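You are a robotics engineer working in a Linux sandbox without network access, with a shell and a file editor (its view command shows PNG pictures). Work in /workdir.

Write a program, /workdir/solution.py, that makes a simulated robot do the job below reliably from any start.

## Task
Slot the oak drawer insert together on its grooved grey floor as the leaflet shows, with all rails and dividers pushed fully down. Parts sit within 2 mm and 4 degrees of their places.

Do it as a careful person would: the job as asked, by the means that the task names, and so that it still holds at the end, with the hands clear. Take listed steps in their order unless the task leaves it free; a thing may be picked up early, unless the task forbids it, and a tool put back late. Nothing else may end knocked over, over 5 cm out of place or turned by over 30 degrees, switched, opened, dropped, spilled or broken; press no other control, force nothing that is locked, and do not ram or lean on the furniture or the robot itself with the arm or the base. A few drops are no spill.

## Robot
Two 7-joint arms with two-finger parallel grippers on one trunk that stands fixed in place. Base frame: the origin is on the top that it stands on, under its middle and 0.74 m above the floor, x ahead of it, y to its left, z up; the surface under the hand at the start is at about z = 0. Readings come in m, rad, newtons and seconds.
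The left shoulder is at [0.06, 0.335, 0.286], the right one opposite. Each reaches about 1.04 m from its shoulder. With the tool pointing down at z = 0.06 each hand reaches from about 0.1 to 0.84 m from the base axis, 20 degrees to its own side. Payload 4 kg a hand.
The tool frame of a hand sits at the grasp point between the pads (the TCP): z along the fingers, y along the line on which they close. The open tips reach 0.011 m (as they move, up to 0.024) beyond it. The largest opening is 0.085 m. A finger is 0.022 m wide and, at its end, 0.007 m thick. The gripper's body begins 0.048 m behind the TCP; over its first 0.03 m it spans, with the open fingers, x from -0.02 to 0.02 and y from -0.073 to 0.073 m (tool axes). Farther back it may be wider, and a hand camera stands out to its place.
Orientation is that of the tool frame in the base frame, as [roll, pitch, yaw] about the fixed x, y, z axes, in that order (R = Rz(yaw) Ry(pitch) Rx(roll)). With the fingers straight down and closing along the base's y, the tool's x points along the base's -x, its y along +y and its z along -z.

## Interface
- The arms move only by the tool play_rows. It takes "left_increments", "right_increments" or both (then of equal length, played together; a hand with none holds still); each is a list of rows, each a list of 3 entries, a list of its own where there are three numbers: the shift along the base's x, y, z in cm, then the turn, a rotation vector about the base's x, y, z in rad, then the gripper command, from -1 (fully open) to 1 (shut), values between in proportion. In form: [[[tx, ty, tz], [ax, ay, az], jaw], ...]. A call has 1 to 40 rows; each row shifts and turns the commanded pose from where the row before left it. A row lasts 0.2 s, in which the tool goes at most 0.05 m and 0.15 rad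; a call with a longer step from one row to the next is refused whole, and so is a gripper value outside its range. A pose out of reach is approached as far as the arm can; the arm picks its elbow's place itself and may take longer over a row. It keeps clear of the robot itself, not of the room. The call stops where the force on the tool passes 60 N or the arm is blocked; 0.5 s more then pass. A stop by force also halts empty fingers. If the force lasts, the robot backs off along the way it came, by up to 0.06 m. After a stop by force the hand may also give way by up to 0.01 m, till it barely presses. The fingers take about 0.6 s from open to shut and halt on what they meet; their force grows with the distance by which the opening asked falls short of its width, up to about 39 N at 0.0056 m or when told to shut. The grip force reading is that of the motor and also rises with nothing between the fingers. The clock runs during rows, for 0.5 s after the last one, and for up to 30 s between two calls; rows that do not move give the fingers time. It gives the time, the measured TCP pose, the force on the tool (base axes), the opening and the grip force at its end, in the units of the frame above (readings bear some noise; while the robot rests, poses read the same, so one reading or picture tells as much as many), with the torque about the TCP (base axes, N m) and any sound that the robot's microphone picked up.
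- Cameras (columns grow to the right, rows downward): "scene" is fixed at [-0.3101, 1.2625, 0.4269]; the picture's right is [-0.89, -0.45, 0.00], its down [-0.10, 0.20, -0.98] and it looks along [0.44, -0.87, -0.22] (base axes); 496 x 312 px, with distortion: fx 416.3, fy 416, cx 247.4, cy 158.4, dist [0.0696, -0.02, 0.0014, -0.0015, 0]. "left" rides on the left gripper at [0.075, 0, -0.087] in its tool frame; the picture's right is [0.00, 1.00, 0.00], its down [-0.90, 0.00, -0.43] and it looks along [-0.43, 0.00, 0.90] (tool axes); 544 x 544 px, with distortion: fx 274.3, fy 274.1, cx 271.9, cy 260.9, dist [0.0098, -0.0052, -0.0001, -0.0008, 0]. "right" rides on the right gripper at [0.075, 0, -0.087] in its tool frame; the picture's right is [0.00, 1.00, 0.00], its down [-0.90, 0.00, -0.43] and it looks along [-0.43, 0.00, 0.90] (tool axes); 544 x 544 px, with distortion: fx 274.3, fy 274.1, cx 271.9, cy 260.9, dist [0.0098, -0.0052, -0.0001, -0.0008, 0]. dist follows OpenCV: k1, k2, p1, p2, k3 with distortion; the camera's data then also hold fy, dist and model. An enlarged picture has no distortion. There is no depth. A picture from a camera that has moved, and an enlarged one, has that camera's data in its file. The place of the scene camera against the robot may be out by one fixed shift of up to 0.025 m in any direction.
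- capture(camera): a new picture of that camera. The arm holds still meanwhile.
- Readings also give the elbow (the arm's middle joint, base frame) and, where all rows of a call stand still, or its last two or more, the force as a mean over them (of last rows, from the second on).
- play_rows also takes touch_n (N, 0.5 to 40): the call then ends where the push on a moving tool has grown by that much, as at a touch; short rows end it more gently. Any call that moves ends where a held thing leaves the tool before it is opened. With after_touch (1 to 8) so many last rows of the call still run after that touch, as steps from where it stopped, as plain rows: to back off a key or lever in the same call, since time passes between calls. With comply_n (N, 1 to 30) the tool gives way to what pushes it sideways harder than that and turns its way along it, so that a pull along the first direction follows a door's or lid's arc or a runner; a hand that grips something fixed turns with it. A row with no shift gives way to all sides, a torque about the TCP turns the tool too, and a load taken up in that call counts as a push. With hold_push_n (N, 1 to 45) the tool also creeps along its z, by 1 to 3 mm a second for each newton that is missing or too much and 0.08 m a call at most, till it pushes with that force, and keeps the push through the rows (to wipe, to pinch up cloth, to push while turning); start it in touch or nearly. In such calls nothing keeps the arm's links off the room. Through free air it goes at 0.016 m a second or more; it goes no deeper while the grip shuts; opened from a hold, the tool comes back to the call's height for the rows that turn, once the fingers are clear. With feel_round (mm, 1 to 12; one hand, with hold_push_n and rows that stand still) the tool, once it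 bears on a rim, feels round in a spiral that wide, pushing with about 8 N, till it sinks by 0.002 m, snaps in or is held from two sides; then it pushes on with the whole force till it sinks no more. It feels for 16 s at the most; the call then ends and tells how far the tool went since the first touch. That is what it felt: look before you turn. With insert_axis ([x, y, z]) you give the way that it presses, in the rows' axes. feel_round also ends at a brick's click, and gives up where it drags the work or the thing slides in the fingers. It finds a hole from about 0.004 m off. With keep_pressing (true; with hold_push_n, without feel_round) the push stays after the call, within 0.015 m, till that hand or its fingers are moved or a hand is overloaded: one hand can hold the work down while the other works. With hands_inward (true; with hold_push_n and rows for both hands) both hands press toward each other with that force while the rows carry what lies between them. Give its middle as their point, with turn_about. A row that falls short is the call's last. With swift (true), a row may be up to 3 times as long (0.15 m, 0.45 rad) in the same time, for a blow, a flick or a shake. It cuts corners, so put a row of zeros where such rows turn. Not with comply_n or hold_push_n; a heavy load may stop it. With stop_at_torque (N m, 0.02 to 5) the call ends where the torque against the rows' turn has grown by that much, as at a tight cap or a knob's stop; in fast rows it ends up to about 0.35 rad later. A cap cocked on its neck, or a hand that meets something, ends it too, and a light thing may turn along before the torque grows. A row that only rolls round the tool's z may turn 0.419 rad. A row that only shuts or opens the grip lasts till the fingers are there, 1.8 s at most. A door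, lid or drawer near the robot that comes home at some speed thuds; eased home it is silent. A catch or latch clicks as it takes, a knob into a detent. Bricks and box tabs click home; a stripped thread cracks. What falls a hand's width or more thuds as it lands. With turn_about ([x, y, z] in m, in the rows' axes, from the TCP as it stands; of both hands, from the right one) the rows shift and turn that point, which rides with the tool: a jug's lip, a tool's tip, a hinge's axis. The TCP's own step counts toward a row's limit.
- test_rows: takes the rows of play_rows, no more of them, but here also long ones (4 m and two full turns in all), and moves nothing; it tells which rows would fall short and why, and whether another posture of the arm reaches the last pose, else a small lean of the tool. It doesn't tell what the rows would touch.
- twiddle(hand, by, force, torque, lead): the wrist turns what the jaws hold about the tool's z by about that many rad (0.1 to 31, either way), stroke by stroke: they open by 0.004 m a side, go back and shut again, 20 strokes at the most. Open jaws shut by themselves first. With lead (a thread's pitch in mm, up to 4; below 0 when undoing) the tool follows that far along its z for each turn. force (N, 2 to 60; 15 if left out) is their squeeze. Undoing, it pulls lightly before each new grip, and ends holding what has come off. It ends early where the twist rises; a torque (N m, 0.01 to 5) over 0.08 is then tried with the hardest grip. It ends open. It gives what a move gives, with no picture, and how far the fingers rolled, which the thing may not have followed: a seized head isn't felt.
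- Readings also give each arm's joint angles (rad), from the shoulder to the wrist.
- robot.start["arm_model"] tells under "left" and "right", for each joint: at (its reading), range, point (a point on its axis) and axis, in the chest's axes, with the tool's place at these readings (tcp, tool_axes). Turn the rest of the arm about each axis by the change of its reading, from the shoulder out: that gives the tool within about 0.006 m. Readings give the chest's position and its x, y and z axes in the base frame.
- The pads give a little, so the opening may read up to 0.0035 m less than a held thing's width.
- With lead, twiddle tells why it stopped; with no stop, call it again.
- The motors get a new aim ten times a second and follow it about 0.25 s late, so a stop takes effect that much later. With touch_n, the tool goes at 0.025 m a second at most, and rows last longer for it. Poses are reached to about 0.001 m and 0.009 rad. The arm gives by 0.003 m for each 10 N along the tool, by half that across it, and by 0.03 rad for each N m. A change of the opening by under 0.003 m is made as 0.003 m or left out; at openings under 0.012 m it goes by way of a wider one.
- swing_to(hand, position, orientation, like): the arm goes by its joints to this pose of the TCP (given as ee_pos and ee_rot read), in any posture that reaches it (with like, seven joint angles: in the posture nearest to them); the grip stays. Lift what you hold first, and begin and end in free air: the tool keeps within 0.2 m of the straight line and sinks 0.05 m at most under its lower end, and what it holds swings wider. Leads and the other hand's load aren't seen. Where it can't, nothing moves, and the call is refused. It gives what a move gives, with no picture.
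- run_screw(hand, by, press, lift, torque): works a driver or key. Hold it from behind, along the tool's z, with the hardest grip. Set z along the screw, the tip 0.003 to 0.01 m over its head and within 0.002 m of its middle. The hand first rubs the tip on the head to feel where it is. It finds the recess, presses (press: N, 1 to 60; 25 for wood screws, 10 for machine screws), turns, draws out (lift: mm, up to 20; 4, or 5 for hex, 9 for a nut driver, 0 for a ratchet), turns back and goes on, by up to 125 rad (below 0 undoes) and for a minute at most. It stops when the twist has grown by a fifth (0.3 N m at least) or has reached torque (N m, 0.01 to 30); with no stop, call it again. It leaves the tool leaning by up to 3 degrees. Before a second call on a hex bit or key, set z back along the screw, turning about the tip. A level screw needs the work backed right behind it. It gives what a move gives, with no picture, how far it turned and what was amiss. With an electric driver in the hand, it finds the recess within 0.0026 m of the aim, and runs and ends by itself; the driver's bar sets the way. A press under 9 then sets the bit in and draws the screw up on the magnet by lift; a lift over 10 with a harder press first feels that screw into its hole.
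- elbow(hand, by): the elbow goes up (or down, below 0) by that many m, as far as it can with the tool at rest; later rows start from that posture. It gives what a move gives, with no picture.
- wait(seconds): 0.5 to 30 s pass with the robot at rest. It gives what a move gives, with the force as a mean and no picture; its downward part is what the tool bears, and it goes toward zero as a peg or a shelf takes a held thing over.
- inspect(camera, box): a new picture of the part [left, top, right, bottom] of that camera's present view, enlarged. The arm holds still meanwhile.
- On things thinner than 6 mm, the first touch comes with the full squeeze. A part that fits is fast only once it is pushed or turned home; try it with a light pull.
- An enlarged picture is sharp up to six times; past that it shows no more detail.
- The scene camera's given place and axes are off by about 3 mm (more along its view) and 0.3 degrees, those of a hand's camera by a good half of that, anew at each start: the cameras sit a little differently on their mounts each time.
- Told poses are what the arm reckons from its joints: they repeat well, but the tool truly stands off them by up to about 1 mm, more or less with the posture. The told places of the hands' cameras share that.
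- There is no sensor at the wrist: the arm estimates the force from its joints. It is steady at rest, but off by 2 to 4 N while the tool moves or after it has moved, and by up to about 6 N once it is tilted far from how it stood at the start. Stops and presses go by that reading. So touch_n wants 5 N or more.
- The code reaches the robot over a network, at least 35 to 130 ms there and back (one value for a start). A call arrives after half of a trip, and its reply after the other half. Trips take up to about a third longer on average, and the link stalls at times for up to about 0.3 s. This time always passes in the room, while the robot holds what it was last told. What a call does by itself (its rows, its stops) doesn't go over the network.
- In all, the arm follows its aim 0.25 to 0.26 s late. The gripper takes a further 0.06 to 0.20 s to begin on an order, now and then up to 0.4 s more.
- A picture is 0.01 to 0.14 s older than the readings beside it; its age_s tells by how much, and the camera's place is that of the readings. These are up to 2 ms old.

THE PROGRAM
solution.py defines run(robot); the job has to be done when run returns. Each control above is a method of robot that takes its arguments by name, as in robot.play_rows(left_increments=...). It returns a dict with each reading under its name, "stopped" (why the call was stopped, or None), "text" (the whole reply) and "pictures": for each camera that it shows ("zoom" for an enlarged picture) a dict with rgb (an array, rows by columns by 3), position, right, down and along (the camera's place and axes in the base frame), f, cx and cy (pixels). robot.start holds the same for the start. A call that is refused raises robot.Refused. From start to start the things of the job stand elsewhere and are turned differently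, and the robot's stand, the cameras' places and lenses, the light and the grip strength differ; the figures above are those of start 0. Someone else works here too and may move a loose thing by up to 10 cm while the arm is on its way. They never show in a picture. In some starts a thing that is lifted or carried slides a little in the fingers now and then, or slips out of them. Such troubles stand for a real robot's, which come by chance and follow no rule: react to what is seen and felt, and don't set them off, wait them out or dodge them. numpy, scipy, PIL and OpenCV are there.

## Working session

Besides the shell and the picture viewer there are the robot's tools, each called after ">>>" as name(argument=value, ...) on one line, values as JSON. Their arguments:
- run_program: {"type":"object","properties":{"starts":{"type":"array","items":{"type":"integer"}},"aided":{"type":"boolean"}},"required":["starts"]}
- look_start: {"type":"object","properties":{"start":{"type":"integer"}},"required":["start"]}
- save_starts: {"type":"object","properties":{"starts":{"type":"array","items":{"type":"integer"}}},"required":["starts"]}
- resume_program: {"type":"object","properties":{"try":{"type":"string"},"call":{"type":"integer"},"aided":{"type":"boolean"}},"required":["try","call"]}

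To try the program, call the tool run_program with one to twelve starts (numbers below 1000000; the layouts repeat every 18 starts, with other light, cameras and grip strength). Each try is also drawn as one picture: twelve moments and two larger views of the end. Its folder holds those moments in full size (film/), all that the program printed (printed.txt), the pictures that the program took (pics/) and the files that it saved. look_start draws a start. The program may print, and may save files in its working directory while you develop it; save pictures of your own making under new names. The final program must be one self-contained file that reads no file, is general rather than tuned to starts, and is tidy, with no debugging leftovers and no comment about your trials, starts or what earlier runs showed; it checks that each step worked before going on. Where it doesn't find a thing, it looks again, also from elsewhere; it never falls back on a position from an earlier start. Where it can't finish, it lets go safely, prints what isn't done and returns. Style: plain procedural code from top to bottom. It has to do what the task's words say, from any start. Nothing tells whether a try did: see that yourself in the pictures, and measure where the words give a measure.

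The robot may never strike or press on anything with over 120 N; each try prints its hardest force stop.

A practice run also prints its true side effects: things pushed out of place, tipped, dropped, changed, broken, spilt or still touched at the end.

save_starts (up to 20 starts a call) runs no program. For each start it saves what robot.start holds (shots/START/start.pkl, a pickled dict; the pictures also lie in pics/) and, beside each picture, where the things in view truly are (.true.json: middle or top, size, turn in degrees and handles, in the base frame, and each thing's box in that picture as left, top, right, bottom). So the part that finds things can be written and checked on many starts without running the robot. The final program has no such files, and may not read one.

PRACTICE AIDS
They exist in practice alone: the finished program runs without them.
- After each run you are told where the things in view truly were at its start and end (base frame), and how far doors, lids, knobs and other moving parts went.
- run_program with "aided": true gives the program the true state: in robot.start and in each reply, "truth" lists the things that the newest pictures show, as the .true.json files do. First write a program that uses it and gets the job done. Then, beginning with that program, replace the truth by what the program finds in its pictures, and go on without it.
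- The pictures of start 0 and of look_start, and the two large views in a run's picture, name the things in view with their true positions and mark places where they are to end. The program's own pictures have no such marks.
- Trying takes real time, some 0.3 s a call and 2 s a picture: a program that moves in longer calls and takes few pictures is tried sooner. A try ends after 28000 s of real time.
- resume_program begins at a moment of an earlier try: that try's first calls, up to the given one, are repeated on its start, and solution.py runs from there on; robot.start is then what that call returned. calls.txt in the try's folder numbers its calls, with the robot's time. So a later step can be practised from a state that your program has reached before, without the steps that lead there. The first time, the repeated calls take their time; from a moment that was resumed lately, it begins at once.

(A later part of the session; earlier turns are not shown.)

```bash
cd /workdir && cat src/52_tint.py src/55_insert.py src/60_move.py src/65_survey.py
```

```text
# ---------------------------------------------------------------- finding a fallen divider

def tint(view):
    """How far each pixel's colour leans toward that of the dividers' dark wood."""
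    lean = cv2.GaussianBlur(np.log(view["image"] + 25) @ np.float32([1, -1.78, 0.78]), (0, 0), 1)
    return lean - np.median(lean)


def skin_of(shape, step=0.006):
    """Points all over a solid's faces, with their normals."""
    grid = np.stack(np.meshgrid(*[np.linspace(step / 2 - half, half - step / 2, round(2 * half / step))
                                  for half in shape["half"]]), -1).reshape(-1, 1, 3)
    normals = np.vstack([np.eye(3), -np.eye(3)])
    point, normal = np.nonzero(inside(shape["boxes"], grid) & ~inside(shape["boxes"], grid + step * normals))
    return np.float32(grid[point, 0] + normals[normal] * step / 2), np.float32(normals[normal])


def dark_wood(view, known):
    """At half size: where a picture has dark wood that no known thing explains (1) or has none
    (-1), and how far off the known things are."""
    spots = np.mgrid[:len(view["image"]):2, :len(view["image"]):2].T.reshape(-1, 2)
    points, size = view["frame"][:3, 3] + rays(view, spots), (len(view["image"]) // 2, -1)
    depth = free_sight(view, points, known).reshape(size)
    dark = free_sight(view, points, [t for t in known if t["kind"] in ("divider", "cross rack", "long rack")])
    explained = cv2.dilate(np.uint8((dark.reshape(size) == depth) & (depth < 1)), np.ones((3, 3)))
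    evidence = np.clip((tint(view)[::2, ::2] - 0.06) / 0.03, -1, 1)
    return np.float32(np.where(explained, np.minimum(evidence, 0), evidence)), np.float32(depth)


def wood_cover(views, layers, frames):
    """For many poses of a divider, the area of dark wood that it shows, less that of other colours."""
    points, normals = skin_of(SHAPES["divider"])
    total = np.zeros(len(frames))
    for view, (evidence, depth) in zip(views, layers):
        relative = np.float32(inverse(view["frame"]) @ frames)
        turn = relative[:, :3, :3].transpose(0, 2, 1)
        local = points @ turn + relative[:, None, :3, 3]
        spots, far = pixels(view, local) / 2, local[..., 2]
        area = np.maximum(-((normals @ turn) * local).sum(-1), 0) / far * (0.4 / far) ** 2
        total += (sample(evidence, spots) * (far < sample(depth, spots) + 0.002) * area).sum(1)
    return total


def fallen_divider(views, floor, known):
    """Looks on and in the insert, where edges are dim or hidden, for a divider by its colour.
    Random poses are bred until they cover the dark wood. Gives a list of one part or none."""
    views = facing_views(views, floor["frame"][None, :3, 3])
    layers, chance = [dark_wood(view, known) for view in views], np.random.default_rng(len(views))
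    middles = carry(floor["frame"], chance.uniform([-0.17, -0.13, 0.01], [0.17, 0.13, 0.07], (3000, 3)))
    turns = Rotation.random(3000, chance).as_matrix()
    brood = np.array(list(map(pose, middles, turns))).reshape(30, 100, 4, 4)
    for count, spread in zip(np.geomspace(80, 4, 30).astype(int), np.geomspace(1, 0.06, 30)):
        scores = wood_cover(views, layers, brood.reshape(-1, 4, 4)).reshape(len(brood), -1)
        lines = np.argsort(-scores.max(0))[:count]
        best = brood[scores.argmax(0)[lines], lines]
        steps = chance.normal(0, spread, (400 // count, count, 6)) * ([0.008] * 3 + [0.5] * 3)
        brood = best @ np.concatenate([np.repeat(HALF_TURNS[:, None], count, 1),
                                       [list(map(nudge, row)) for row in steps]])
    part = thing_of("divider", best[0])
    best_of(views, part, known, best, (3, 2, 1.5, 1))
    polish(views, part, known)
    cover, share = wood_cover(views, layers, part["frame"][None])[0], match(views, part, known)[0]
    note("fallen", show(part), len(views), round(scores.max()), round(cover), round(share, 2), any(overlap(part, other) for other in known))  # DEV
    borne_out = cover > max(60, 0.8 * scores.max()) and share > 0.5
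    return [part] if borne_out and not any(overlap(part, other) for other in known) else []


# ---------------------------------------------------------------- the insert

# The leaflet's steps. A place is a kind of part and its middle (mm) in the floor's frame.
STEPS = [[("cross rail", x, 0) for x in GROOVES],
         [("long rail", 0, 30), ("long rail", 0, -30)],
         [("long rail", 0, 90), ("long rail", 0, -90)],
         [("divider", -70, 60), ("divider", -70, -60)],
         [("divider", -20, 0), ("divider", 80, -60)]]
BEARER = {"cross rail": "floor", "long rail": "cross rail", "divider": "long rail"}
ENTRY = {"cross rail": 0.004, "long rail": 0.045, "divider": 0.045}
TURNINGS = {"cross rail": (0, 2), "long rail": (0,), "divider": (0, 2)}
FIRM = np.array([0.0001] * 3 + [0.0005] * 3)
IN_SLOT = np.array([0.0006, 0.0006, 0.0002, 0.004, 0.001, 0.004])
ON_TRIAL = np.array([0.002, 0.002, 0.004, 0.02, 0.03, 0.01])


def place_pose(place):
    """A seated part's pose in the floor's frame: all top edges lie level with each other."""
    kind, x, y = place
    return pose([x / 1000, y / 1000, 0.051 - SHAPES[kind]["half"][2]],
                Z * (0 if kind == "long rail" else np.pi / 2))


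def assembly(cell, give=IN_SLOT):
    """The floor and the parts that have been slotted in, each right at its place."""
    floor = dict(cell["floor"], give=FIRM)
    return [floor] + [dict(thing_of(place[0], floor["frame"] @ place_pose(place)), give=give, place=place)
                      for place in cell["seated"]]


def unseat(cell, part):
    """Counts a part of the assembly as loose again, so that it will be taken out."""
    del cell["seated"][part["place"]]
    cell["loose"].append(thing_of(part["kind"], part["frame"]))


def scenery(cell):
    return (assembly(cell) if cell["floor"] else []) + cell["loose"] + cell["fixed"]


def landmarks(things):
    """Those of the things whose shapes are known exactly."""
    return [thing for thing in things if thing["kind"] in PARTS + ("floor", "cross rack", "long rack")]


def seat_among(group, place):
    """A place's pose as set by the notches of the fitted rails that are to bear the part."""
    nominal, half = group[0]["frame"] @ place_pose(place), SHAPES[place[0]]["half"]
    spans, shifts = [], []
    for rail in group[1:]:
        relative = inverse(place_pose(place)) @ place_pose(rail["place"])
        crossing = np.array([relative[0, 3], 0, half[2]])
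        if rail["kind"] == BEARER[place[0]] and abs(crossing[0]) < half[0]:
            spans.append(crossing[0])
            shifts.append(carry(inverse(nominal) @ rail["frame"] @ inverse(relative), crossing) - crossing)
    if len(spans) < 2:
        return nominal
    along, across, _ = np.transpose(shifts)
    yaw, side = np.polyfit(spans, across, 1)
    return nominal @ pose([along.mean(), side, 0], yaw * Z)


def sits_at(floor, part, place):
    """Whether the part lies within 2 mm of the place and is fully down at both ends."""
    if part["kind"] != place[0]:
        return False
    nominal, half = floor["frame"] @ place_pose(place), part["shape"]["half"]
    ends = np.array([[-half[0], 0, half[2]], [half[0], 0, half[2]]])
    misses = [carry(inverse(nominal @ HALF_TURNS[k]) @ part["frame"], ends) - ends
              for k in TURNINGS[place[0]]]
    return any(np.linalg.norm(miss.mean(0)) < 0.002 and np.abs(miss).max() < 0.0025 for miss in misses)


def share_of(views, things, others):
    """The share of edges that the pictures bear out, over several things."""
    shares, lengths = np.transpose([match(views, thing, things + others) for thing in things])
    return shares @ lengths / lengths.sum()


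# ---------------------------------------------------------------- moving and looking

OPEN_GAP = 0.085
CARRY_HEIGHT = 0.1
CAMERA_ON_TOOL = pose([0.075, 0, -0.087],
                      np.array([[0, 1, 0], [-0.9028, 0, -0.43], [-0.43, 0, 0.9028]]).T)
WHOLE_PICTURE = [0, 0, 544, 544]
ABOVE_FINGERS = [92, 0, 452, 360]
DETOURS = [(0, 0, 0.02), (-0.06, 0, 0.02), (0.05, 0, 0.03), (0, 0, 0.1), (-0.12, 0, 0.08),
           (-0.04, 0, 0.2), (-0.02, 0.1, 0.04), (-0.02, -0.1, 0.04)]
ESCAPES = [(0, 0, 0.06), (0.05, 0, 0.02), (-0.05, 0, 0.02), (0, 0.05, 0.02), (0, -0.05, 0.02)]
PARKS = {"left": pose([0.25, 0.62, 0.35], np.pi * X), "right": pose([0.25, -0.62, 0.35], np.pi * X)}


def require(condition, trouble):
    if not condition:
        raise RuntimeError(trouble)


def reading(cell, hand, name):
    return np.array(cell["now"][f"{hand}_{name}"])


def tool_pose(cell, hand):
    turn = Rotation.from_euler("xyz", reading(cell, hand, "ee_rot"))
    return pose(reading(cell, hand, "ee_pos"), turn.as_matrix())


def bodies_at(cell, hand, tool):
    """The hand and what it holds, with the tool at a pose."""
    held = [cell["held"][hand]] if hand in cell["held"] else []
    return ([hand_at(tool, reading(cell, hand, "finger_gap").item())]
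            + [dict(part, frame=tool @ part["grip"]) for part in held])


def bodies_now(cell, hand):
    return bodies_at(cell, hand, tool_pose(cell, hand))


def rows_through(start, poses, jaw, stride):
    rows = []
    for goal in poses:
        shift, turn = goal[:3, 3] - start[:3, 3], turn_between(start, goal)
        count = int(max(np.linalg.norm(shift) / stride, np.linalg.norm(turn) / 0.14)) + 1
        rows += [[(100 * shift / count).tolist(), (turn / count).tolist(), jaw]] * count
        start = goal
    return rows


def record(cell, reply):
    """Takes in the readings after a move, and checks that nothing has been lost."""
    cell["now"].update(reply)
    if reply["stopped"]:  # DEV
        note("   stopped", reply["stopped"][:170])  # DEV
    for hand, part in list(cell["held"].items()):
        part["frame"] = tool_pose(cell, hand) @ part["grip"]
        if reading(cell, hand, "finger_gap") < part["width"] - 0.005:
            del cell["held"][hand]
            raise RuntimeError(f"a {part['kind']} slipped out of the fingers")


def play(cell, hand, rows, **options):
    for first in range(0, len(rows), 40):
        record(cell, cell["robot"].play_rows(**{hand + "_increments": rows[first:first + 40]}, **options))
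        if cell["now"]["stopped"]:
            break


def move(cell, hand, poses, stride=0.046, **options):
    play(cell, hand, rows_through(tool_pose(cell, hand), poses, cell["jaw"][hand], stride), **options)


def set_gap(cell, hand, gap):
    cell["jaw"][hand] = float(np.clip(1 - 2 * gap / OPEN_GAP, -1, 1))
    play(cell, hand, [[[0, 0, 0], [0, 0, 0], cell["jaw"][hand]]] * 3)


def rise(cell, hand, height=CARRY_HEIGHT):
    """Lifts straight up until the hand and its load are all above the height."""
    lift = height - min(outline(body)[:, 2].min() for body in bodies_now(cell, hand))
    if lift > 0.005:
        move(cell, hand, [raised(tool_pose(cell, hand), lift)], stride=0.015)


def room_for(body, things, enough=-1.0):
    """The least distance from a body to the table and the things; gives up below enough."""
    points = outline(body)
    least = points[:, 2].min()
    low, high = points.min(0) - 0.03, points.max(0) + 0.03
    for thing in things:
        if least < enough:
            break
        corners = carry(thing["frame"], np.array(list(itertools.product(*thing["shape"]["bounds"].T))))
        if (corners.max(0) > low).all() and (corners.min(0) < high).all():
            least = min(least, clearance(body, thing))
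    return least


def is_clear(bodies, things, margin=0.012):
    return all(room_for(body, things, margin) >= margin for body in bodies)


def leg_is_clear(cell, hand, start, end, things):
    """Whether a swing from one posture to another stays near the straight line and hits nothing."""
    tools = chain(cell["arms"][hand], np.linspace(start, end, 60))[0]
    points = tools[:, :3, 3]
    if (np.linalg.norm(points - np.linspace(points[0], points[-1], 60), axis=1).max() > 0.15
            or points[:, 2].min() < points[[0, -1], 2].min() - 0.035):
        return False
    effort = np.cumsum([max(a / 0.03, b / 0.125) for a, b in map(apart, tools, tools[1:])])
    return all(is_clear(bodies_at(cell, hand, tool), things)
               for tool in tools[1:][np.diff(effort // 1, prepend=0) > 0])


def route(cell, hand, goal, things=None):
    """The tool poses and postures to swing through on the shortest free way to the goal, or None."""
    arm, start = cell["arms"][hand], tool_pose(cell, hand)
    present, final = reading(cell, hand, "joint angles"), postures(arm, [goal])[0][0]
    line = chain(arm, np.linspace(present, final, 5))[0]
    line[:, 2, 3] = np.linspace(start[2, 3], goal[2, 3], 5)
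    tools = [start, goal, backed(start, 0.1), backed(goal, 0.1)]
    tools += [pose(shift) @ tool for shift in DETOURS for tool in line]
    joints, room = postures(arm, tools)
    joints[0] = present
    things = things or scenery(cell) + bodies_now(cell, OTHER[hand])
    unreached = {k for k in range(1, len(tools))
                 if room[k] > 0 and is_clear(bodies_at(cell, hand, tools[k]), things)}
    efforts = np.linalg.norm(joints[:, None] - joints, axis=2) + 0.5 * (1 - np.eye(len(tools)))
    ways = sorted((efforts[0, k] + efforts[k, 1], efforts[0, k], (0, k)) for k in unreached)
    for _ in range(120 if 1 in unreached else 0):
        ways = [entry for entry in ways if entry[2][-1] in unreached]
        if not ways:
            break
        _, effort, way = ways.pop(0)
        if leg_is_clear(cell, hand, joints[way[-2]], joints[way[-1]], things):
            if way[-1] == 1:
                return [(tools[k], joints[k]) for k in way[1:]]
            unreached.remove(way[-1])
            spent = effort + efforts[way[-1]]
            ways = sorted(ways + [(spent[k] + efforts[k, 1], spent[k], (*way, k)) for k in unreached])
    return None


def step_clear(cell, hand):
    """Edges away from whatever the hand or its load has come too near to."""
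    things, tool = scenery(cell) + bodies_now(cell, OTHER[hand]), tool_pose(cell, hand)
    if not is_clear(bodies_now(cell, hand), things, 0.014):
        ways = [[pose(share * np.array(shift)) @ tool for share in (0.3, 0.6, 1)] for shift in ESCAPES]
        rooms = [[min(room_for(body, things) for body in bodies_at(cell, hand, between)) for between in way]
                 for way in ways]
        move(cell, hand, ways[np.argmax(np.sum(rooms, 1))][-1:], touch_n=10)


def is_at(cell, hand, goal, distance=0.006, angle=0.04):
    return near(tool_pose(cell, hand), goal, distance, angle)


def travel(cell, hand, goal):
    """Takes the hand through free air to a pose, with the elbow up."""
    if is_at(cell, hand, goal):
        return
    way = route(cell, hand, goal)
    require(way, f"no free way for the {hand} hand")
    for tool, joints in way:
        angles, leeway = Rotation.from_matrix(tool[:3, :3]).as_euler("xyz"), (0.006, 0.04)
        try:
            record(cell, cell["robot"].swing_to(hand=hand, position=tool[:3, 3].tolist(),
                                                orientation=angles.tolist(), like=joints.tolist()))
        except cell["robot"].Refused:
            between = np.linspace(reading(cell, hand, "joint angles"), joints, 20)[1:-1]
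            move(cell, hand, [*chain(cell["arms"][hand], between)[0], tool], stride=0.03)
            leeway = (0.02, 0.08)
        note("   travel", hand, tool[:3, 3], np.round(apart(tool_pose(cell, hand), tool), 4), (reading(cell, hand, "joint angles") - joints).round(1), cell["now"]["time"])  # DEV
        require(is_at(cell, hand, tool, *leeway), f"the {hand} hand did not get where it should")


def park(cell, hand):
    travel(cell, hand, PARKS[hand])


def look(cell, hand, box=WHOLE_PICTURE):
    picture = cell["robot"].inspect(camera=hand, box=box)["pictures"]["zoom"]
    view = make_view(picture, hand, cell["mounts"][hand])
    view["told"] = view["frame"]
    own, other = bodies_now(cell, hand)[0], bodies_now(cell, OTHER[hand])[0]
    without_camera = dict(own["shape"], boxes=own["shape"]["boxes"][:-2])
    view["blocks"] = [dict(own, shape=without_camera), other]
    return view


def as_told(view):
    """Turns poses fitted to a view into those that the arm which took it has to go to."""
    return view["told"] @ inverse(view["frame"])


def camera_stand(eye, target, bearing):
    """The tool pose that shows the target in the part of the picture above the fingers."""
    along = unit(np.array(target, float) - eye)
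    right = unit(np.cross(along, [np.cos(bearing), np.sin(bearing), 0]))
    camera = pose(eye, np.array([right, np.cross(along, right), along]).T)
    return camera @ pose(turn=-0.38 * X) @ inverse(CAMERA_ON_TOOL)


# ---------------------------------------------------------------- surveying the table

# For each hand: where its camera stands, what it looks at, and how it is turned.
SURVEY = {
    "right": [((0.46, 0.02), (0.30, 0.04), 0.6), ((0.46, -0.11), (0.38, -0.22), 0.0),
              ((0.22, -0.08), (0.24, -0.16), 1.2), ((0.24, -0.44), (0.27, -0.27), -0.3),
              ((0.49, -0.44), (0.41, -0.29), -1.2), ((0.40, -0.26), (0.42, -0.27), 0.0)],
    "left": [((0.24, 0.14), (0.30, 0.08), -1.2), ((0.50, 0.24), (0.38, 0.38), 0.0),
             ((0.26, 0.30), (0.36, 0.40), -0.5), ((0.26, 0.58), (0.38, 0.45), 0.3),
             ((0.49, 0.54), (0.42, 0.45), 1.2), ((0.40, 0.42), (0.40, 0.42), 0.0)]}
SURVEY_SHIFTS = [(0, 0), (0.03, 0.05), (0.02, -0.05)]
TRUNK = thing_of("trunk", np.eye(4))


def look_from(cell, hand, stands):
    """A picture from the first of the stands that the hand can get to, as a list of one or none."""
    for stand, room in zip(stands, postures(cell["arms"][hand], stands)[1]):
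        if room > 0.05 and is_clear(bodies_at(cell, hand, stand), scenery(cell)) and route(cell, hand, stand):
            travel(cell, hand, stand)
            return [look(cell, hand, ABOVE_FINGERS)]
    note("   no stand", hand)  # DEV
    return []


def insert_views(cell):
    """Pictures of the insert from three sides."""
    hand = "left" if is_at(cell, "right", PARKS["right"]) else "right"
    park(cell, OTHER[hand])
    middle, views = cell["floor"]["frame"][:3, 3], []
    for side in np.array([-1.6, 0, 1.6]) + 0.3 * (cell["surveys"] % 3 - 1):
        eyes = [middle + [0.17 * np.cos(side + turn), 0.17 * np.sin(side + turn), 0.33]
                for turn in (0, -0.5, 0.5)]
        stands = np.array([camera_stand(eye, middle, bearing)
                           for eye in eyes for bearing in (0, -0.8, 0.8)])
        views += look_from(cell, hand, stands[np.argsort(arm_cost(cell, hand, stands), kind="stable")])
    return views


def survey_views(cell):
    shifts = np.roll(SURVEY_SHIFTS, -cell["surveys"], 0)
    cell["surveys"] += 1
    views = []
    for hand, stands in SURVEY.items():
        park(cell, OTHER[hand])
        for eye, target, bearing in stands:
            views += look_from(cell, hand, [camera_stand([*eye + shift, 0.46], [*target, 0.02], bearing)
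                                            for shift in shifts])
    return views + (insert_views(cell) if cell["seated"] else [])


def find_floor(cell, views):
    """Finds the floor where it was last seen or else anywhere, with the parts that it bears."""
    before = cell["floor"]
    if before:
        fit(views, [before], assembly(cell)[1:], (3, 2, 1))
        if match(views, before, assembly(cell)[1:])[0] > 0.6:
            return
    floor = find_fixture(views, "floor", [])
    require(floor, "the floor is not in sight")
    if cell["seated"] and floor["frame"][:3, 0] @ before["frame"][:3, 0] < 0:
        floor["frame"] = floor["frame"] @ HALF_TURNS[2]
    cell["floor"] = floor


def find_fixtures(cell, views):
    """Finds the racks and the leaflet, and learns from them how the cameras sit on the hands."""
    group, racks = assembly(cell), []
    group[0]["give"] = LEVEL
    for kind in ("cross rack", "long rack"):
        racks += filter(None, [find_fixture(views, kind, group + racks)])
    reaches = (3, 2, 1.5, 1) if cell["seated"] else (8, 8, 6, 6, 4, 4, 3, 2, 1.5, 1)
    fit(views, group + racks, (), reaches, VIEW_GIVE, cell["mounts"])
    cell["floor"], cell["fixed"] = group[0], [TRUNK] + racks
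    leaflet = find_fixture(views, "leaflet", group + racks)
    if leaflet:
        upright = leaflet["frame"] @ pose(turn=LEAFLET_LEAN * X)
        cell["fixed"] += [leaflet, thing_of("stand", leaflet["frame"]), thing_of("wall", upright)]
    return len(racks) == 2 and bool(leaflet)


def find_loose(cell, views):
    """Finds the parts that are not slotted in; tells whether all of them are accounted for."""
    group = assembly(cell)
    for part in group[1:]:
        share, length = match(views, part, group)
        if share < 0.4 and length > 0.1:
            del cell["seated"][part["place"]]
    places = [place for step in STEPS for place in step if place not in cell["seated"]]
    kinds, known = [place[0] for place in places], assembly(cell) + cell["fixed"]
    found = find_parts(views, kinds, known, cell["loose"])
    for _ in range(min(kinds.count("divider") - [part["kind"] for part in found].count("divider"), 2)):
        found += fallen_divider(views, cell["floor"], known + found)
    fit(views, found + landmarks(known), known, (2, 1.5, 1), VIEW_GIVE, cell["mounts"])
    cell["loose"] = found
    for part, place in itertools.product(found, places):
        if sits_at(cell["floor"], part, place):
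            cell["loose"], cell["seated"][place] = without(cell["loose"], part), False
    for thing in scenery(cell):  # DEV
        note(show(thing), np.round(match(views, thing, scenery(cell)), 2))  # DEV
    return len(found) == len(places)


def survey(cell):
    """Finds everything anew, with a second round of pictures if something is missing."""
    views, cell["seated"] = [], dict.fromkeys(cell["seated"], False)
    for _ in range(2):
        views += survey_views(cell)
        find_floor(cell, views)
        if all([find_fixtures(cell, views), find_loose(cell, views)]):
            break


def check_seats(cell):
    """Measures the newly slotted parts; one that is not down is loose again."""
    views = insert_views(cell)
    require(len(views) > 1, "the insert could not be looked at")
    others = cell["loose"] + cell["fixed"]
    group = assembly(cell)
    fit(views, group, others, (4, 3, 2), AIM_GIVE)
    for part in group[1:]:
        part["give"] = ON_TRIAL
    fit(views, group, others, (4, 3, 2, 1.5, 1, 1), VIEW_GIVE)
    require(match(views, group[0], group + others)[0] > 0.5, "the floor has been moved")
    for part in group[1:]:
        place = part["place"]
        share = match(views, part, group + others)[0]
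        note("   seat", place, diff(part["frame"], group[0]["frame"] @ place_pose(place)), round(share, 2), sits_at(group[0], part, place))  # DEV
        if share < 0.45:
            del cell["seated"][place]
            raise RuntimeError(f"a {part['kind']} is not at its place")
        if sits_at(group[0], part, place):
            cell["seated"][place] = True
        elif not cell["seated"][place]:
            unseat(cell, part)
```

```bash
cd /workdir && cat src/70_plan.py src/80_work.py
```

```text
# ---------------------------------------------------------------- choosing grasps

# Where along a part (mm) the fingers find solid wood, the best spot first.
GRIP_SPOTS = {"cross rail": (0, -60, 60), "long rail": (7, -45, 57, -100, 103, -118, 118), "divider": (0, -8, 8)}
DEPTH_COSTS = {"face": {0.02: 0, 0.012: 0.4, 0.0047: 7.0}, "edge": {0.0095: 0, 0.007: 0.6}}
LEAN_COSTS = {0: 0, 0.25: 0.25, -0.25: 0.25, 0.5: 0.7, -0.5: 0.7}
HANDOVER_COST = 3.0
HOVER = 0.09


@functools.cache
def grasps(kind):
    """Ways to hold a part, as tool poses in its frame. Only those from its top can slot it in."""
    half, sites = SHAPES[kind]["half"], []
    for side, x in itertools.product((1, -1), np.array(GRIP_SPOTS[kind]) / 1000):
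        sites.append(("face", [x, 0, side * half[2]], -side * Z, Y, 0.012, abs(x)))
        sites.append(("edge", [x, side * 0.006, 0], -side * Y, Z, 2 * half[2],
                      0.15 if kind == "divider" else abs(x)))
    for side in (1, -1) if kind == "divider" else ():
        sites.append(("edge", [0, side * 0.006, -0.007], -side * Y, X, 0.0468, 0))
        sites.append(("edge", [0, side * 0.006, 0.012], -side * Y, X, 0.072, 0.05))
        sites.append(("face", [side * 0.0234, 0, -0.008], -side * X, Y, 0.012, 0.05))
    found = []
    for style, entry, way, closing, width, lever in sites:
        for depth, lean, sign in itertools.product(DEPTH_COSTS[style], LEAN_COSTS, (1, -1)):
            axes = np.array([np.cross(sign * closing, way), sign * closing, way]).T
            tips = pose(entry + way * (depth - 0.011 * abs(np.sin(lean))), axes) @ pose(turn=lean * Y)
            strain = (4 * lever + 120 * lever ** 2) * (2 if depth < 0.015 and style == "face" else 1)
            found.append({"tool": backed(tips, tip_of(width)), "width": width, "depth": depth,
                          "top": way[2] < 0,
                          "cost": DEPTH_COSTS[style][depth] + LEAN_COSTS[lean] + strain})
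    return found


def cheapest(options, further_cost):
    """The option of least cost; the dear further cost is worked out only while it can matter."""
    best, least = None, np.inf
    for option in sorted(options, key=lambda option: option["cost"]):
        if option["cost"] >= least:
            break
        option["cost"] += further_cost(option)
        if option["cost"] < least:
            best, least = option, option["cost"]
    return best


def arm_cost(cell, hand, tools):
    """How awkward tool poses are for the arm; those that were tried before count as worse."""
    room = postures(cell["arms"][hand], tools)[1]
    cost = np.where(room > 0.04, 0.15 / np.clip(room + 0.05, 0.01, 0.45) - 1 / 3, np.inf)
    for tried in cell["tried"][hand]:
        cost += 1.5 * ((np.linalg.norm(tools[:, :3, 3] - tried[:3, 3], axis=1) < 0.025)
                       & (np.abs(tools[:, :3, :3] - tried[:3, :3]).max((1, 2)) < 0.15))
    return cost


def room_cost(option, part, things):
    """How cramped the hand is at a grasp. Enters the opening that leaves it the most room."""
    tool, width, room, option["opening"] = option["tool"], option["width"], 0.0012, None
    if not is_clear([hand_at(tool, width)], things, room):
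        return np.inf
    for margin in (0.007, 0.004, 0.0025):
        gap = min(width + 2 * margin, OPEN_GAP)
        found = room_for(hand_at(tool, gap), things + [part], room) if margin > room else 0
        if found > room:
            room, option["opening"] = found, gap
    if not option["opening"] or not is_clear([hand_at(backed(tool, HOVER), option["opening"])], things):
        return np.inf
    return 0.003 / room - 0.003 / 0.007


def setting_cost(cell, hand, kind, things, option):
    """What it costs to open the fingers where a part is set; a hand that holds it needs a way there."""
    cost = room_cost(option, thing_of(kind, option["frame"]), things)
    if cost < np.inf and hand in cell["held"] and not route(cell, hand, raised(option["tool"], HOVER)):
        return np.inf
    return cost


def choose_slot(cell, hand, held_at, places):
    """The best place for a part that the hand holds at this tool pose (part's frame), or None."""
    options = [{"place": place, "turning": HALF_TURNS[k], "width": 0.012,
                "frame": cell["floor"]["frame"] @ place_pose(place) @ HALF_TURNS[k]}
               for place in places for k in TURNINGS[place[0]]]
    tools = np.array([option["frame"] @ held_at for option in options])
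    costs = np.maximum(arm_cost(cell, hand, tools), arm_cost(cell, hand, raised(tools, HOVER)))
    for option, tool, cost in zip(options, tools, costs):
        option.update(tool=tool, cost=cost if tool[2, 2] < -0.75 else np.inf)
    return cheapest(options, functools.partial(setting_cost, cell, hand, places[0][0], scenery(cell)))


def grasp_options(cell, hand, part, usable):
    tools = part["frame"] @ np.array([grasp["tool"] for grasp in usable])
    costs = np.maximum(arm_cost(cell, hand, tools), arm_cost(cell, hand, backed(tools, HOVER)))
    return [dict(grasp, hand=hand, part=part, held_at=grasp["tool"], tool=tool,
                 cost=cost + grasp["cost"] + HANDOVER_COST * (not grasp["top"]))
            for grasp, tool, cost in zip(usable, tools, costs)]


def grasp_cost(cell, things, places, slots, option):
    """What it costs to get the fingers round the part and to slot it in from that hold."""
    part, hand = option["part"], option["hand"]
    cost = room_cost(option, part, without(things, part))
    if cost < np.inf and option["top"] and part["kind"] == places[0][0]:
        key = (hand, option["held_at"].tobytes())
        if key not in slots:
            slots[key] = choose_slot(cell, hand, option["held_at"], places)
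        option["fits"] = bool(slots[key])
        cost += slots[key]["cost"] if slots[key] else HANDOVER_COST + 1
    return cost


def choose_pick(cell, parts, places):
    """The easiest of the parts to take from the table, with the hand and grasp for it, or None."""
    things, options = scenery(cell), []
    for part in parts:
        usable = [grasp for grasp in grasps(part["kind"]) if (part["frame"] @ grasp["tool"])[2, 2] < -0.68]
        pinned = any(pins(other, part) for other in things if other["kind"] in PARTS)
        for hand in HANDS if usable and not pinned else ():
            options += grasp_options(cell, hand, part, usable)
    return cheapest(options, functools.partial(grasp_cost, cell, things, places, {}))


def wrist_spread(hand, tools, other_tools):
    """How far a hand's wrist is to its own side of the other hand's."""
    return (backed(tools, 0.25) - backed(other_tools, 0.25))[..., 1, 3] * (1 if hand == "left" else -1)


def choose_taking(cell, giver, tool, places):
    """The other hand's best grasp on the part that the giver holds at a tool pose, or None."""
    giving, part = bodies_at(cell, giver, tool)
    usable = [grasp for grasp in grasps(part["kind"]) if grasp["top"] and grasp["depth"] > 0.01]
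    options = [option for option in grasp_options(cell, OTHER[giver], part, usable)
               if option["cost"] < 3 and wrist_spread(giver, tool, option["tool"]) > 0.2]
    best = cheapest(options, functools.partial(grasp_cost, cell, scenery(cell) + [giving], places, {}))
    if best and best["fits"] and route(cell, OTHER[giver], backed(best["tool"], HOVER),
                                       scenery(cell) + [giving, part]):
        return best
    return None


def choose_meeting(cell, giver, places):
    """A tool pose for the giver at which its part offers the top edge to the other hand, or None."""
    part, toward = cell["held"][giver], 1 if giver == "left" else -1
    frames = np.array([pose([x, y, z], yaw * Z) @ pose(turn=toward * roll * X) @ pose(turn=spin * Z)
                       for x in (0.33, 0.4) for y in np.arange(-0.3, 0.4, 0.11) for z in (0.16, 0.22)
                       for yaw in (0, -0.5, 0.5) for roll in (0.5, 0.8, 1.1, 1.5)
                       for spin in np.arange(4) * np.pi / 2])
    tools, middles = frames @ inverse(part["grip"]), frames[:, :3, 3]
    takings = [frames @ backed(HALF_TURNS[k], 0.03) for k in (1, 3)]
    beside_insert = gap_to(cell["floor"], middles * [1, 1, 0])
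    costs = (arm_cost(cell, giver, tools) + np.min([arm_cost(cell, OTHER[giver], t) for t in takings], 0)
             + np.abs(tools[:, 2, 2] - takings[0][:, 2, 2]) + np.abs(middles[:, 1] - part["frame"][1, 3])
             + 5 * middles[:, 2] - 15 * np.clip(beside_insert, 0, 0.06)
             + 10 * np.clip(0.25 - wrist_spread(giver, tools, takings[0]), 0, None))
    order = [k for k in np.argsort(costs) if costs[k] < np.inf]
    free = (tools[k] for k in order if is_clear(bodies_at(cell, giver, tools[k]), scenery(cell), 0.03))
    return next((tool for tool in itertools.islice(free, 12)
                 if choose_taking(cell, giver, tool, places) and route(cell, giver, tool)), None)


def choose_spot(cell, hand):
    """A free spot on the table where the held part can be set down as it is held, or None."""
    part = cell["held"][hand]
    up = max((Y, -Y, Z, -Z), key=lambda axis: -(part["grip"][:3, :3] @ axis)[2])
    resting = pose(Z * abs(up @ part["shape"]["half"]), np.array([X, np.cross(up, X), up]))
    frames = np.array([pose([x, y, 0], yaw * Z) @ resting for x in np.arange(0.15, 0.6, 0.04)
                       for y in np.arange(-0.6, 0.7, 0.04) for yaw in np.arange(4) * np.pi / 2])
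    middle = next((thing for thing in cell["fixed"] if thing["kind"] == "leaflet"), cell["floor"])
    outward = (np.abs(frames[:, 1, 3] - middle["frame"][1, 3])
               + np.abs(frames[:, 1, :3]) @ part["shape"]["half"])
    tools = frames @ inverse(part["grip"])
    costs = arm_cost(cell, hand, tools) + np.linalg.norm(frames[:, :2, 3] - part["frame"][:2, 3], axis=1)
    costs += np.where(outward < 0.545, 8 * np.clip(outward - 0.45, 0, None), np.inf)
    options = [{"frame": frame, "tool": tool, "cost": cost, "width": part["width"]}
               for frame, tool, cost in zip(frames, tools, costs)]
    return cheapest(options, functools.partial(spot_cost, cell, hand, scenery(cell)))


def spot_cost(cell, hand, things, option):
    lying = dict(cell["held"][hand], frame=option["frame"])
    room = 0.05
    for thing in things:
        room = min(room, clearance(lying, thing))
        if room < 0.008:
            return np.inf
    return 0.03 / room - 0.6 + setting_cost(cell, hand, lying["kind"], things, option)


def choose_shift(cell, part, places):
    """A short slide that lets the fingers get round a stuck part, or None."""
    others, loose = without(scenery(cell), part), without(cell["loose"], part)
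    for distance, bearing in itertools.product((0.02, 0.04), np.arange(8) * np.pi / 4):
        shift = distance * np.array([np.cos(bearing), np.sin(bearing), 0])
        moved = dict(part, frame=pose(shift) @ part["frame"])
        if (not any(overlap(moved, other, 0) for other in others)
                and choose_pick(dict(cell, loose=loose + [moved]), [moved], places)):
            return shift
    wedged = any(clearance(part, other) < 0.03 for other in others if other["kind"] == "leaflet")
    return -0.06 * X if wedged else None


def choose_drag(cell, part, places):
    """The hand, tool pose and shift with which to drag a stuck part free, or None."""
    shift, others = choose_shift(cell, part, places), without(scenery(cell), part)
    if shift is None:
        return None
    upward = part["frame"][2, :3]
    top = part["frame"][:3, 3] + Z / np.abs(upward / part["shape"]["half"]).max()
    tools = np.array([backed(pose(top, yaw * Z) @ HALF_TURNS[1], tip_of(0))
                      for yaw in np.arange(12) * np.pi / 6])
    options = [{"hand": hand, "tool": tool, "shift": shift, "cost": cost} for hand in HANDS
               for tool, cost in zip(tools, arm_cost(cell, hand, tools)
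                                     + arm_cost(cell, hand, pose(shift) @ tools))]
    return cheapest(options, lambda option: 0 if is_clear(
        [hand_at(option["tool"], 0)], others, 0.002) and is_clear(
        [hand_at(backed(option["tool"], HOVER), 0)], others) else np.inf)


# ---------------------------------------------------------------- handling the parts

AIM_GIVE = np.array([0.003] * 3 + [0.01] * 3)
AT_REST = np.array([0.001, 0.001, 0.0005, 0.003, 0.003, 0.01])
SLIDES = np.array([pose([x, 0, z], pitch * Y) for x in np.arange(-0.024, 0.0241, 0.0015)
                   for z in np.arange(-0.01, 0.0161, 0.002) for pitch in np.arange(-0.7, 0.71, 0.05)])
SEARCH = [(0, 0), (0, 0), (0.6, 0.6), (-0.6, -0.6), (0.6, -0.6), (-0.6, 0.6), (1.3, 0), (-1.3, 0)]
STRIDE = 0.003


def sight_part(cell, hand, part):
    """Looks at a part from close by, and gives its pose as this arm has to reckon with it."""
    view = look(cell, hand)
    others = [dict(thing, give=VIEW_GIVE) for thing in landmarks(without(scenery(cell), part))]
    seen = dict(part, give=AT_REST)
    fit([view], [seen] + others, (), (6, 4, 3, 2, 1.5, 1), 2 * VIEW_GIVE)
    share = match([view], seen, others)[0]
    note("   sight", diff(as_told(view) @ seen["frame"], part["frame"]), round(share, 2))  # DEV
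    require(share > 0.4, f"a {part['kind']} is not where it was")
    return as_told(view) @ seen["frame"]


def sight_grip(cell, hand, view):
    """Measures how the held part sits in the fingers, where it may have slid."""
    part, tool, others = cell["held"][hand], tool_pose(cell, hand), assembly(cell)
    axes = np.abs(part["grip"][:3, :3].T)
    seen = dict(part, give=np.r_[axes @ [0.002, 0.001, 0.001], axes @ [0.002, 0.008, 0.004]])
    fit([view], [seen], others, (5, 4, 3, 2, 1.5, 1))
    share = match([view], seen, others)[0]
    if share < 0.7:
        frames = tool @ SLIDES @ part["grip"]
        likely = frames[np.argsort(-support([view], part["shape"]["fine"], frames))[:6]]
        shifted = dict(seen, give=3 * seen["give"])
        best_of([view], shifted, others, [seen["frame"], *likely], (3, 2, 1.5, 1))
        note("   slide?", round(share, 2), diff(shifted["frame"], part["frame"]), np.round(match([view], shifted, others), 2))  # DEV
        if match([view], shifted, others)[0] > share + 0.1:
            seen = shifted
    note("   grip", diff(seen["frame"], part["frame"]), np.round(match([view], seen, others), 2))  # DEV
    require(match([view], seen, others)[0] > 0.45, f"a {part['kind']} sits askew in the fingers")
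    part.update(frame=seen["frame"], grip=inverse(tool) @ seen["frame"])


def sight_seat(cell, hand, slot):
    """Looks past the held part at the insert, and gives the tool pose that seats the part."""
    part, view = cell["held"][hand], look(cell, hand)
    sight_grip(cell, hand, view)
    group, others = assembly(cell), cell["loose"] + cell["fixed"] + [part]
    fit([view], group, others, (8, 6, 4, 3, 2, 1.5, 1, 1), AIM_GIVE)
    note("   floor", diff(as_told(view) @ group[0]["frame"], cell["floor"]["frame"]), round(share_of([view], group, others), 2), "seat", diff(seat_among(group, slot["place"]), group[0]["frame"] @ place_pose(slot["place"])))  # DEV
    require(share_of([view], group, others) > 0.5, "the floor has been moved")
    cell["floor"]["frame"] = levelled(as_told(view) @ group[0]["frame"], 0.006)
    return as_told(view) @ seat_among(group, slot["place"]) @ slot["turning"] @ inverse(part["grip"])


def let_go(cell, hand, opening):
    cell["held"].pop(hand, None)
    set_gap(cell, hand, opening)
    move(cell, hand, [backed(tool_pose(cell, hand), 0.07)], stride=0.015)


def take(cell, pick):
    """Closes a hand on a part, after two looks at it on the way in."""
    hand, part, goal = pick["hand"], pick["part"], pick["tool"]
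    note("== take", hand, show(part), "cost", round(pick["cost"], 2), "at", pick["held_at"][:3, 3], "way", pick["held_at"][:3, 2], "depth", pick["depth"], "opening", pick["opening"])  # DEV
    cell["tried"][hand].append(goal)
    set_gap(cell, hand, pick["opening"])
    travel(cell, hand, backed(goal, HOVER))
    for distance in (0.02, 0.008):
        goal = sight_part(cell, hand, part) @ pick["held_at"]
        move(cell, hand, [backed(goal, pick["depth"] + distance)], touch_n=8)
    move(cell, hand, [backed(goal, pick["depth"] + 0.003), goal], touch_n=8)
    note("   at grasp", diff(tool_pose(cell, hand), goal), reading(cell, hand, "contact_force"))  # DEV
    arrived = is_at(cell, hand, goal, 0.003)
    if arrived:
        set_gap(cell, hand, 0)
    note("   closed", reading(cell, hand, "finger_gap"), reading(cell, hand, "grip_force"), reading(cell, hand, "contact_force"))  # DEV
    if not arrived or abs(reading(cell, hand, "finger_gap") - pick["width"] + 0.001) > 0.003:
        let_go(cell, hand, pick["opening"])
        raise RuntimeError(f"the {hand} hand did not get hold of a {part['kind']}")
    miss = (inverse(tool_pose(cell, hand)) @ goal)[:3, 3] * [1, 0, 1]
    cell["loose"], cell["setbacks"] = without(cell["loose"], part), 0
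    cell["held"][hand] = dict(part, grip=pose(miss) @ inverse(pick["held_at"]), width=pick["width"])


def hand_over(cell, giver, places):
    """Passes the held part to the other hand, which takes it by its top; tells whether it could."""
    for _ in range(3):
        meeting = choose_meeting(cell, giver, places)
        if meeting is None:
            break
        note("== meeting", meeting[:3, 3], meeting[:3, 2])  # DEV
        cell["tried"][giver].append(meeting)
        travel(cell, giver, meeting)
        sight_grip(cell, giver, look(cell, giver))
        pick = choose_taking(cell, giver, tool_pose(cell, giver), places)
        if pick:
            take(cell, pick)
            let_go(cell, giver, cell["held"][giver]["width"] + 0.014)
            park(cell, giver)
            return True
    return False


def bear_down(cell, hand, seat, press):
    """Lowers the tool in short steps, steering toward the seat, until the arm has given way by
    press; then eases off. Gives the height above the seat at which it came to bear."""
    lag, height = 0.0, tool_pose(cell, hand)[2, 3] - seat[2, 3]
    while lag < press and height > -0.006:
        tool = tool_pose(cell, hand)
        halfway = pose([*(tool[:2, 3] + seat[:2, 3]) / 2, tool[2, 3] - STRIDE],
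                       pose(turn=turn_between(tool, seat) / 2)[:3, :3] @ tool[:3, :3])
        move(cell, hand, [halfway])
        before, height = height, tool_pose(cell, hand)[2, 3] - seat[2, 3]
        lag = max(lag + STRIDE - (before - height), 0)
        note("      down", diff(tool_pose(cell, hand), seat), round(lag * 1000, 1), reading(cell, hand, "contact_force"))  # DEV
    move(cell, hand, [raised(tool_pose(cell, hand), lag)])
    return height


def line_up(cell, hand, slot):
    """Brings the held part from well above to just over its place; gives the slot as seen."""
    part = cell["held"][hand]
    slot = dict(slot, tool=sight_seat(cell, hand, slot))
    room = room_cost(slot, dict(part, frame=slot["frame"]), scenery(cell))
    require(room < np.inf and slot["tool"][2, 2] < -0.75, f"a {part['kind']} has slid too far in the fingers")
    move(cell, hand, [raised(slot["tool"], height) for height in (HOVER, ENTRY[part["kind"]] + 0.012)],
         touch_n=10)
    return slot


def slot_in(cell, hand, slot):
    """Lowers the held part into its place and presses it home; where it catches, aims anew."""
    kind = cell["held"][hand]["kind"]
    note("== slot", hand, slot["place"], round(slot["cost"], 2), slot["opening"])  # DEV
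    cell["tried"][hand].append(slot["tool"])
    travel(cell, hand, raised(slot["tool"], HOVER))
    slot = line_up(cell, hand, slot)
    for attempt, offset in enumerate(SEARCH):
        seat = sight_seat(cell, hand, slot)
        if not near(seat, slot["tool"], 0.008, 0.06):
            note("== line up again", diff(seat, slot["tool"]))  # DEV
            rise(cell, hand)
            slot = line_up(cell, hand, slot)
            continue
        seat = pose(slot["frame"][:3, :2] @ offset / 1000) @ seat
        move(cell, hand, [raised(seat, tool_pose(cell, hand)[2, 3] - seat[2, 3] - 0.001)])
        height = bear_down(cell, hand, seat, 0.006 + 0.0007 * attempt)
        if height < 0.0018:
            seat = sight_seat(cell, hand, slot)
            height = tool_pose(cell, hand)[2, 3] - seat[2, 3]
        note("   attempt", attempt, "height", round(1000 * height, 1), np.round(apart(tool_pose(cell, hand), seat), 4))  # DEV
        if height < 0.0025 and is_at(cell, hand, seat):
            cell["seated"][slot["place"]] = False
            let_go(cell, hand, slot["opening"])
            return
        move(cell, hand, [raised(tool_pose(cell, hand), 0.007)], stride=STRIDE)
    raise RuntimeError(f"a {kind} does not go in")


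def put_aside(cell, hand):
    """Sets the held part down on a free spot of the table, or else on whatever is beneath it."""
    part, spot = cell["held"][hand], choose_spot(cell, hand)
    if spot:
        note("== aside", hand, show(dict(part, frame=spot["frame"])), round(spot["cost"], 2))  # DEV
        cell["tried"][hand].append(spot["tool"])
        travel(cell, hand, raised(spot["tool"], HOVER))
    move(cell, hand, [raised(tool_pose(cell, hand), -0.003 - outline(part)[:, 2].min())], touch_n=7)
    move(cell, hand, [raised(tool_pose(cell, hand), 0.001)])
    cell["loose"].append(thing_of(part["kind"], part["frame"]))
    let_go(cell, hand, spot["opening"] if spot else part["width"] + 0.008)
    require(outline(part)[:, 2].min() < 0.005, f"a {part['kind']} was not set down flat")


def drag(cell, hand, tool, shift):
    """Presses the shut fingertips on a part and slides it along."""
    note("== drag", hand, tool[:3, 3], shift)  # DEV
    cell["tried"][hand].append(tool)
    park(cell, OTHER[hand])
    set_gap(cell, hand, 0)
    travel(cell, hand, backed(tool, HOVER))
    move(cell, hand, [backed(tool, -0.003)], touch_n=7)
    start = tool_pose(cell, hand)
    move(cell, hand, [start] * 6 + [pose(shift) @ start], stride=0.003, hold_push_n=15)
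    note("   dragged", diff(tool_pose(cell, hand), start), reading(cell, hand, "contact_force"))  # DEV
    rise(cell, hand)
```

```bash
cd /workdir && cat src/90_run.py; cat dev/build.py; cat dev/mockall.sh; cat dev/ev.sh; cat dev/ed.py
```

```text
# ---------------------------------------------------------------- the job

TIME_ALLOWED = 6000


def is_stray(cell, part):
    """Whether a loose part has to be taken up before any other is slotted in."""
    points = carry(inverse(cell["floor"]["frame"]), outline(part))
    return "stuck" in part or (np.abs(points[:, :2]) < SHAPES["floor"]["half"][:2] - 0.001).all(1).any()


def make_room(cell, parts, places):
    """Marks a slotted part to be taken out, where the insert keeps the fingers from a part."""
    stuck = next((part for part in parts if choose_pick(dict(cell, seated=()), [part], places)), None)
    seated = sorted(assembly(cell)[1:], key=functools.partial(clearance, stuck)) if stuck else []
    for blocker in seated:
        for _ in range(2):
            blocker = next((part for part in seated if pins(part, blocker)), blocker)
        if choose_pick(dict(cell, seated=set(cell["seated"]) - {blocker["place"]}), [blocker], places):
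            note("== unseat", blocker["place"], "for", show(stuck))  # DEV
            stuck["stuck"] = True
            unseat(cell, blocker)
            return
    for part in parts:
        plan = choose_drag(cell, part, places)
        if plan:
            drag(cell, plan["hand"], plan["tool"], plan["shift"])
            raise RuntimeError(f"a {part['kind']} had to be dragged free")
    raise RuntimeError(f"no {places[0][0]} is in sight and within reach")


def fill_place(cell, places):
    """Fills one of the places, unless a part first has to be moved out of the way or taken anew."""
    kind = places[0][0]
    strays = [part for part in cell["loose"] if is_stray(cell, part)]
    parts = strays or [part for part in cell["loose"] if part["kind"] == kind]
    beside = [other for other in without(cell["loose"], *parts)
              if any(clearance(other, part) < 0.03 for part in parts)]
    pick = choose_pick(cell, parts, places) or choose_pick(cell, beside, places)
    if not pick:
        make_room(cell, parts, places)
        return
    hand, slot = pick["hand"], None
    park(cell, OTHER[hand])
    take(cell, pick)
    rise(cell, hand)
    sight_grip(cell, hand, look(cell, hand))
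    if pick["part"]["kind"] == kind and pick["depth"] > 0.006 and not without(strays, pick["part"]):
        slot = choose_slot(cell, hand, inverse(cell["held"][hand]["grip"]), places)
        if not slot and hand_over(cell, hand, places):
            hand = OTHER[hand]
            slot = choose_slot(cell, hand, inverse(cell["held"][hand]["grip"]), places)
    if slot:
        slot_in(cell, hand, slot)
    else:
        put_aside(cell, hand)


def free_hands(cell):
    """Gets both hands into free air with nothing in them."""
    if len(cell["held"]) == 2:
        giver = next(iter(cell["held"]))
        let_go(cell, giver, cell["held"][giver]["width"] + 0.014)
    for hand in HANDS:
        rise(cell, hand)
        step_clear(cell, hand)
    for hand in list(cell["held"]):
        if route(cell, OTHER[hand], PARKS[OTHER[hand]]):
            park(cell, OTHER[hand])
        put_aside(cell, hand)


def run(robot):
    # "seated" tells for each place that has been filled whether it has been checked since;
    # "setbacks" counts the troubles since a part was last taken up.
    cell = {"robot": robot, "now": dict(robot.start), "floor": None, "fixed": [TRUNK], "loose": [],
            "seated": {}, "held": {}, "surveys": 0, "setbacks": 0, "jaw": dict.fromkeys(HANDS, -1.0),
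            "arms": {hand: read_arm(robot.start, hand) for hand in HANDS},
            "mounts": {hand: np.eye(4) for hand in HANDS}, "tried": {hand: [] for hand in HANDS}}
    for hand in HANDS:
        rise(cell, hand, 0.36)
    surveyed = False
    while cell["setbacks"] < 5 and cell["now"]["time"] < TIME_ALLOWED:
        try:
            if not surveyed:
                free_hands(cell)
                survey(cell)
                surveyed = True
            step = next((step for step in STEPS if not all(map(cell["seated"].get, step))), None)
            if step is None:
                break
            places = [place for place in step if place not in cell["seated"]]
            if places:
                fill_place(cell, places)
            else:
                check_seats(cell)
        except (RuntimeError, robot.Refused) as trouble:
            print(f"Trouble: {trouble}.")
            note("!! TROUBLE", trouble)  # DEV
            surveyed = False
            cell["setbacks"] += 1
    for clear_up in (free_hands, functools.partial(park, hand="left"), functools.partial(park, hand="right")):
        try:
            clear_up(cell)
        except (RuntimeError, robot.Refused) as trouble:
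            print(f"Trouble: {trouble}.")
    undone = [place for step in STEPS for place in step if not cell["seated"].get(place)]
    print(f"Not done: {undone}." if undone else "All rails and dividers are slotted in.")
import sys,glob
src=sorted(glob.glob('/workdir/src/*.py')); T=[open(f).read() for f in src]
if len(sys.argv)>1 and sys.argv[1]=='final':
    out=''.join(l for l in ''.join(T).splitlines(True) if not l.rstrip().endswith('# DEV'))
else:
    out=T[0]+open('/workdir/dev/devhead.py').read()+''.join(T[1:])+''.join(open(f).read() for f in sys.argv[1:])+open('/workdir/dev/devtail.py').read()
open('/workdir/solution.py','w').write(out); compile(out,'s','exec'); print(len(out.splitlines()),'lines')
cd /workdir; (python3 dev/mock.py 0 1 2 3 4 5 6 7 8 > /tmp/m1.txt 2>&1 &  python3 dev/mock.py 9 10 11 12 13 14 15 16 17 > /tmp/m2.txt 2>&1; wait); cat /tmp/m1.txt /tmp/m2.txt
#!/bin/bash
# ev.sh folder [width]: events only, with the number of the last picture
awk '/\[picture/{n=$2} /^==|^!!|stopped|REFUSED|no stand|^tried|False$|attempt [1-9]/{print n": "$0}' runs/$1/log.txt | sed 's/np.float64//g; s/  */ /g; s/; the commanded pose.*//; s/ opening.*//; s/0000000000*[0-9]//' | cut -c1-${2:-150}
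def sub(p,a,b,n=1):
    p='/workdir/src/'+p; s=open(p).read(); assert a in s,(p,a); open(p,'w').write(s.replace(a,b) if n==0 else s.replace(a,b,n))
def between(p,a,b,new):
    p='/workdir/src/'+p; s=open(p).read(); i=s.index(a); j=s.index(b,i) if b else len(s); open(p,'w').write(s[:i]+new+s[j:])
```

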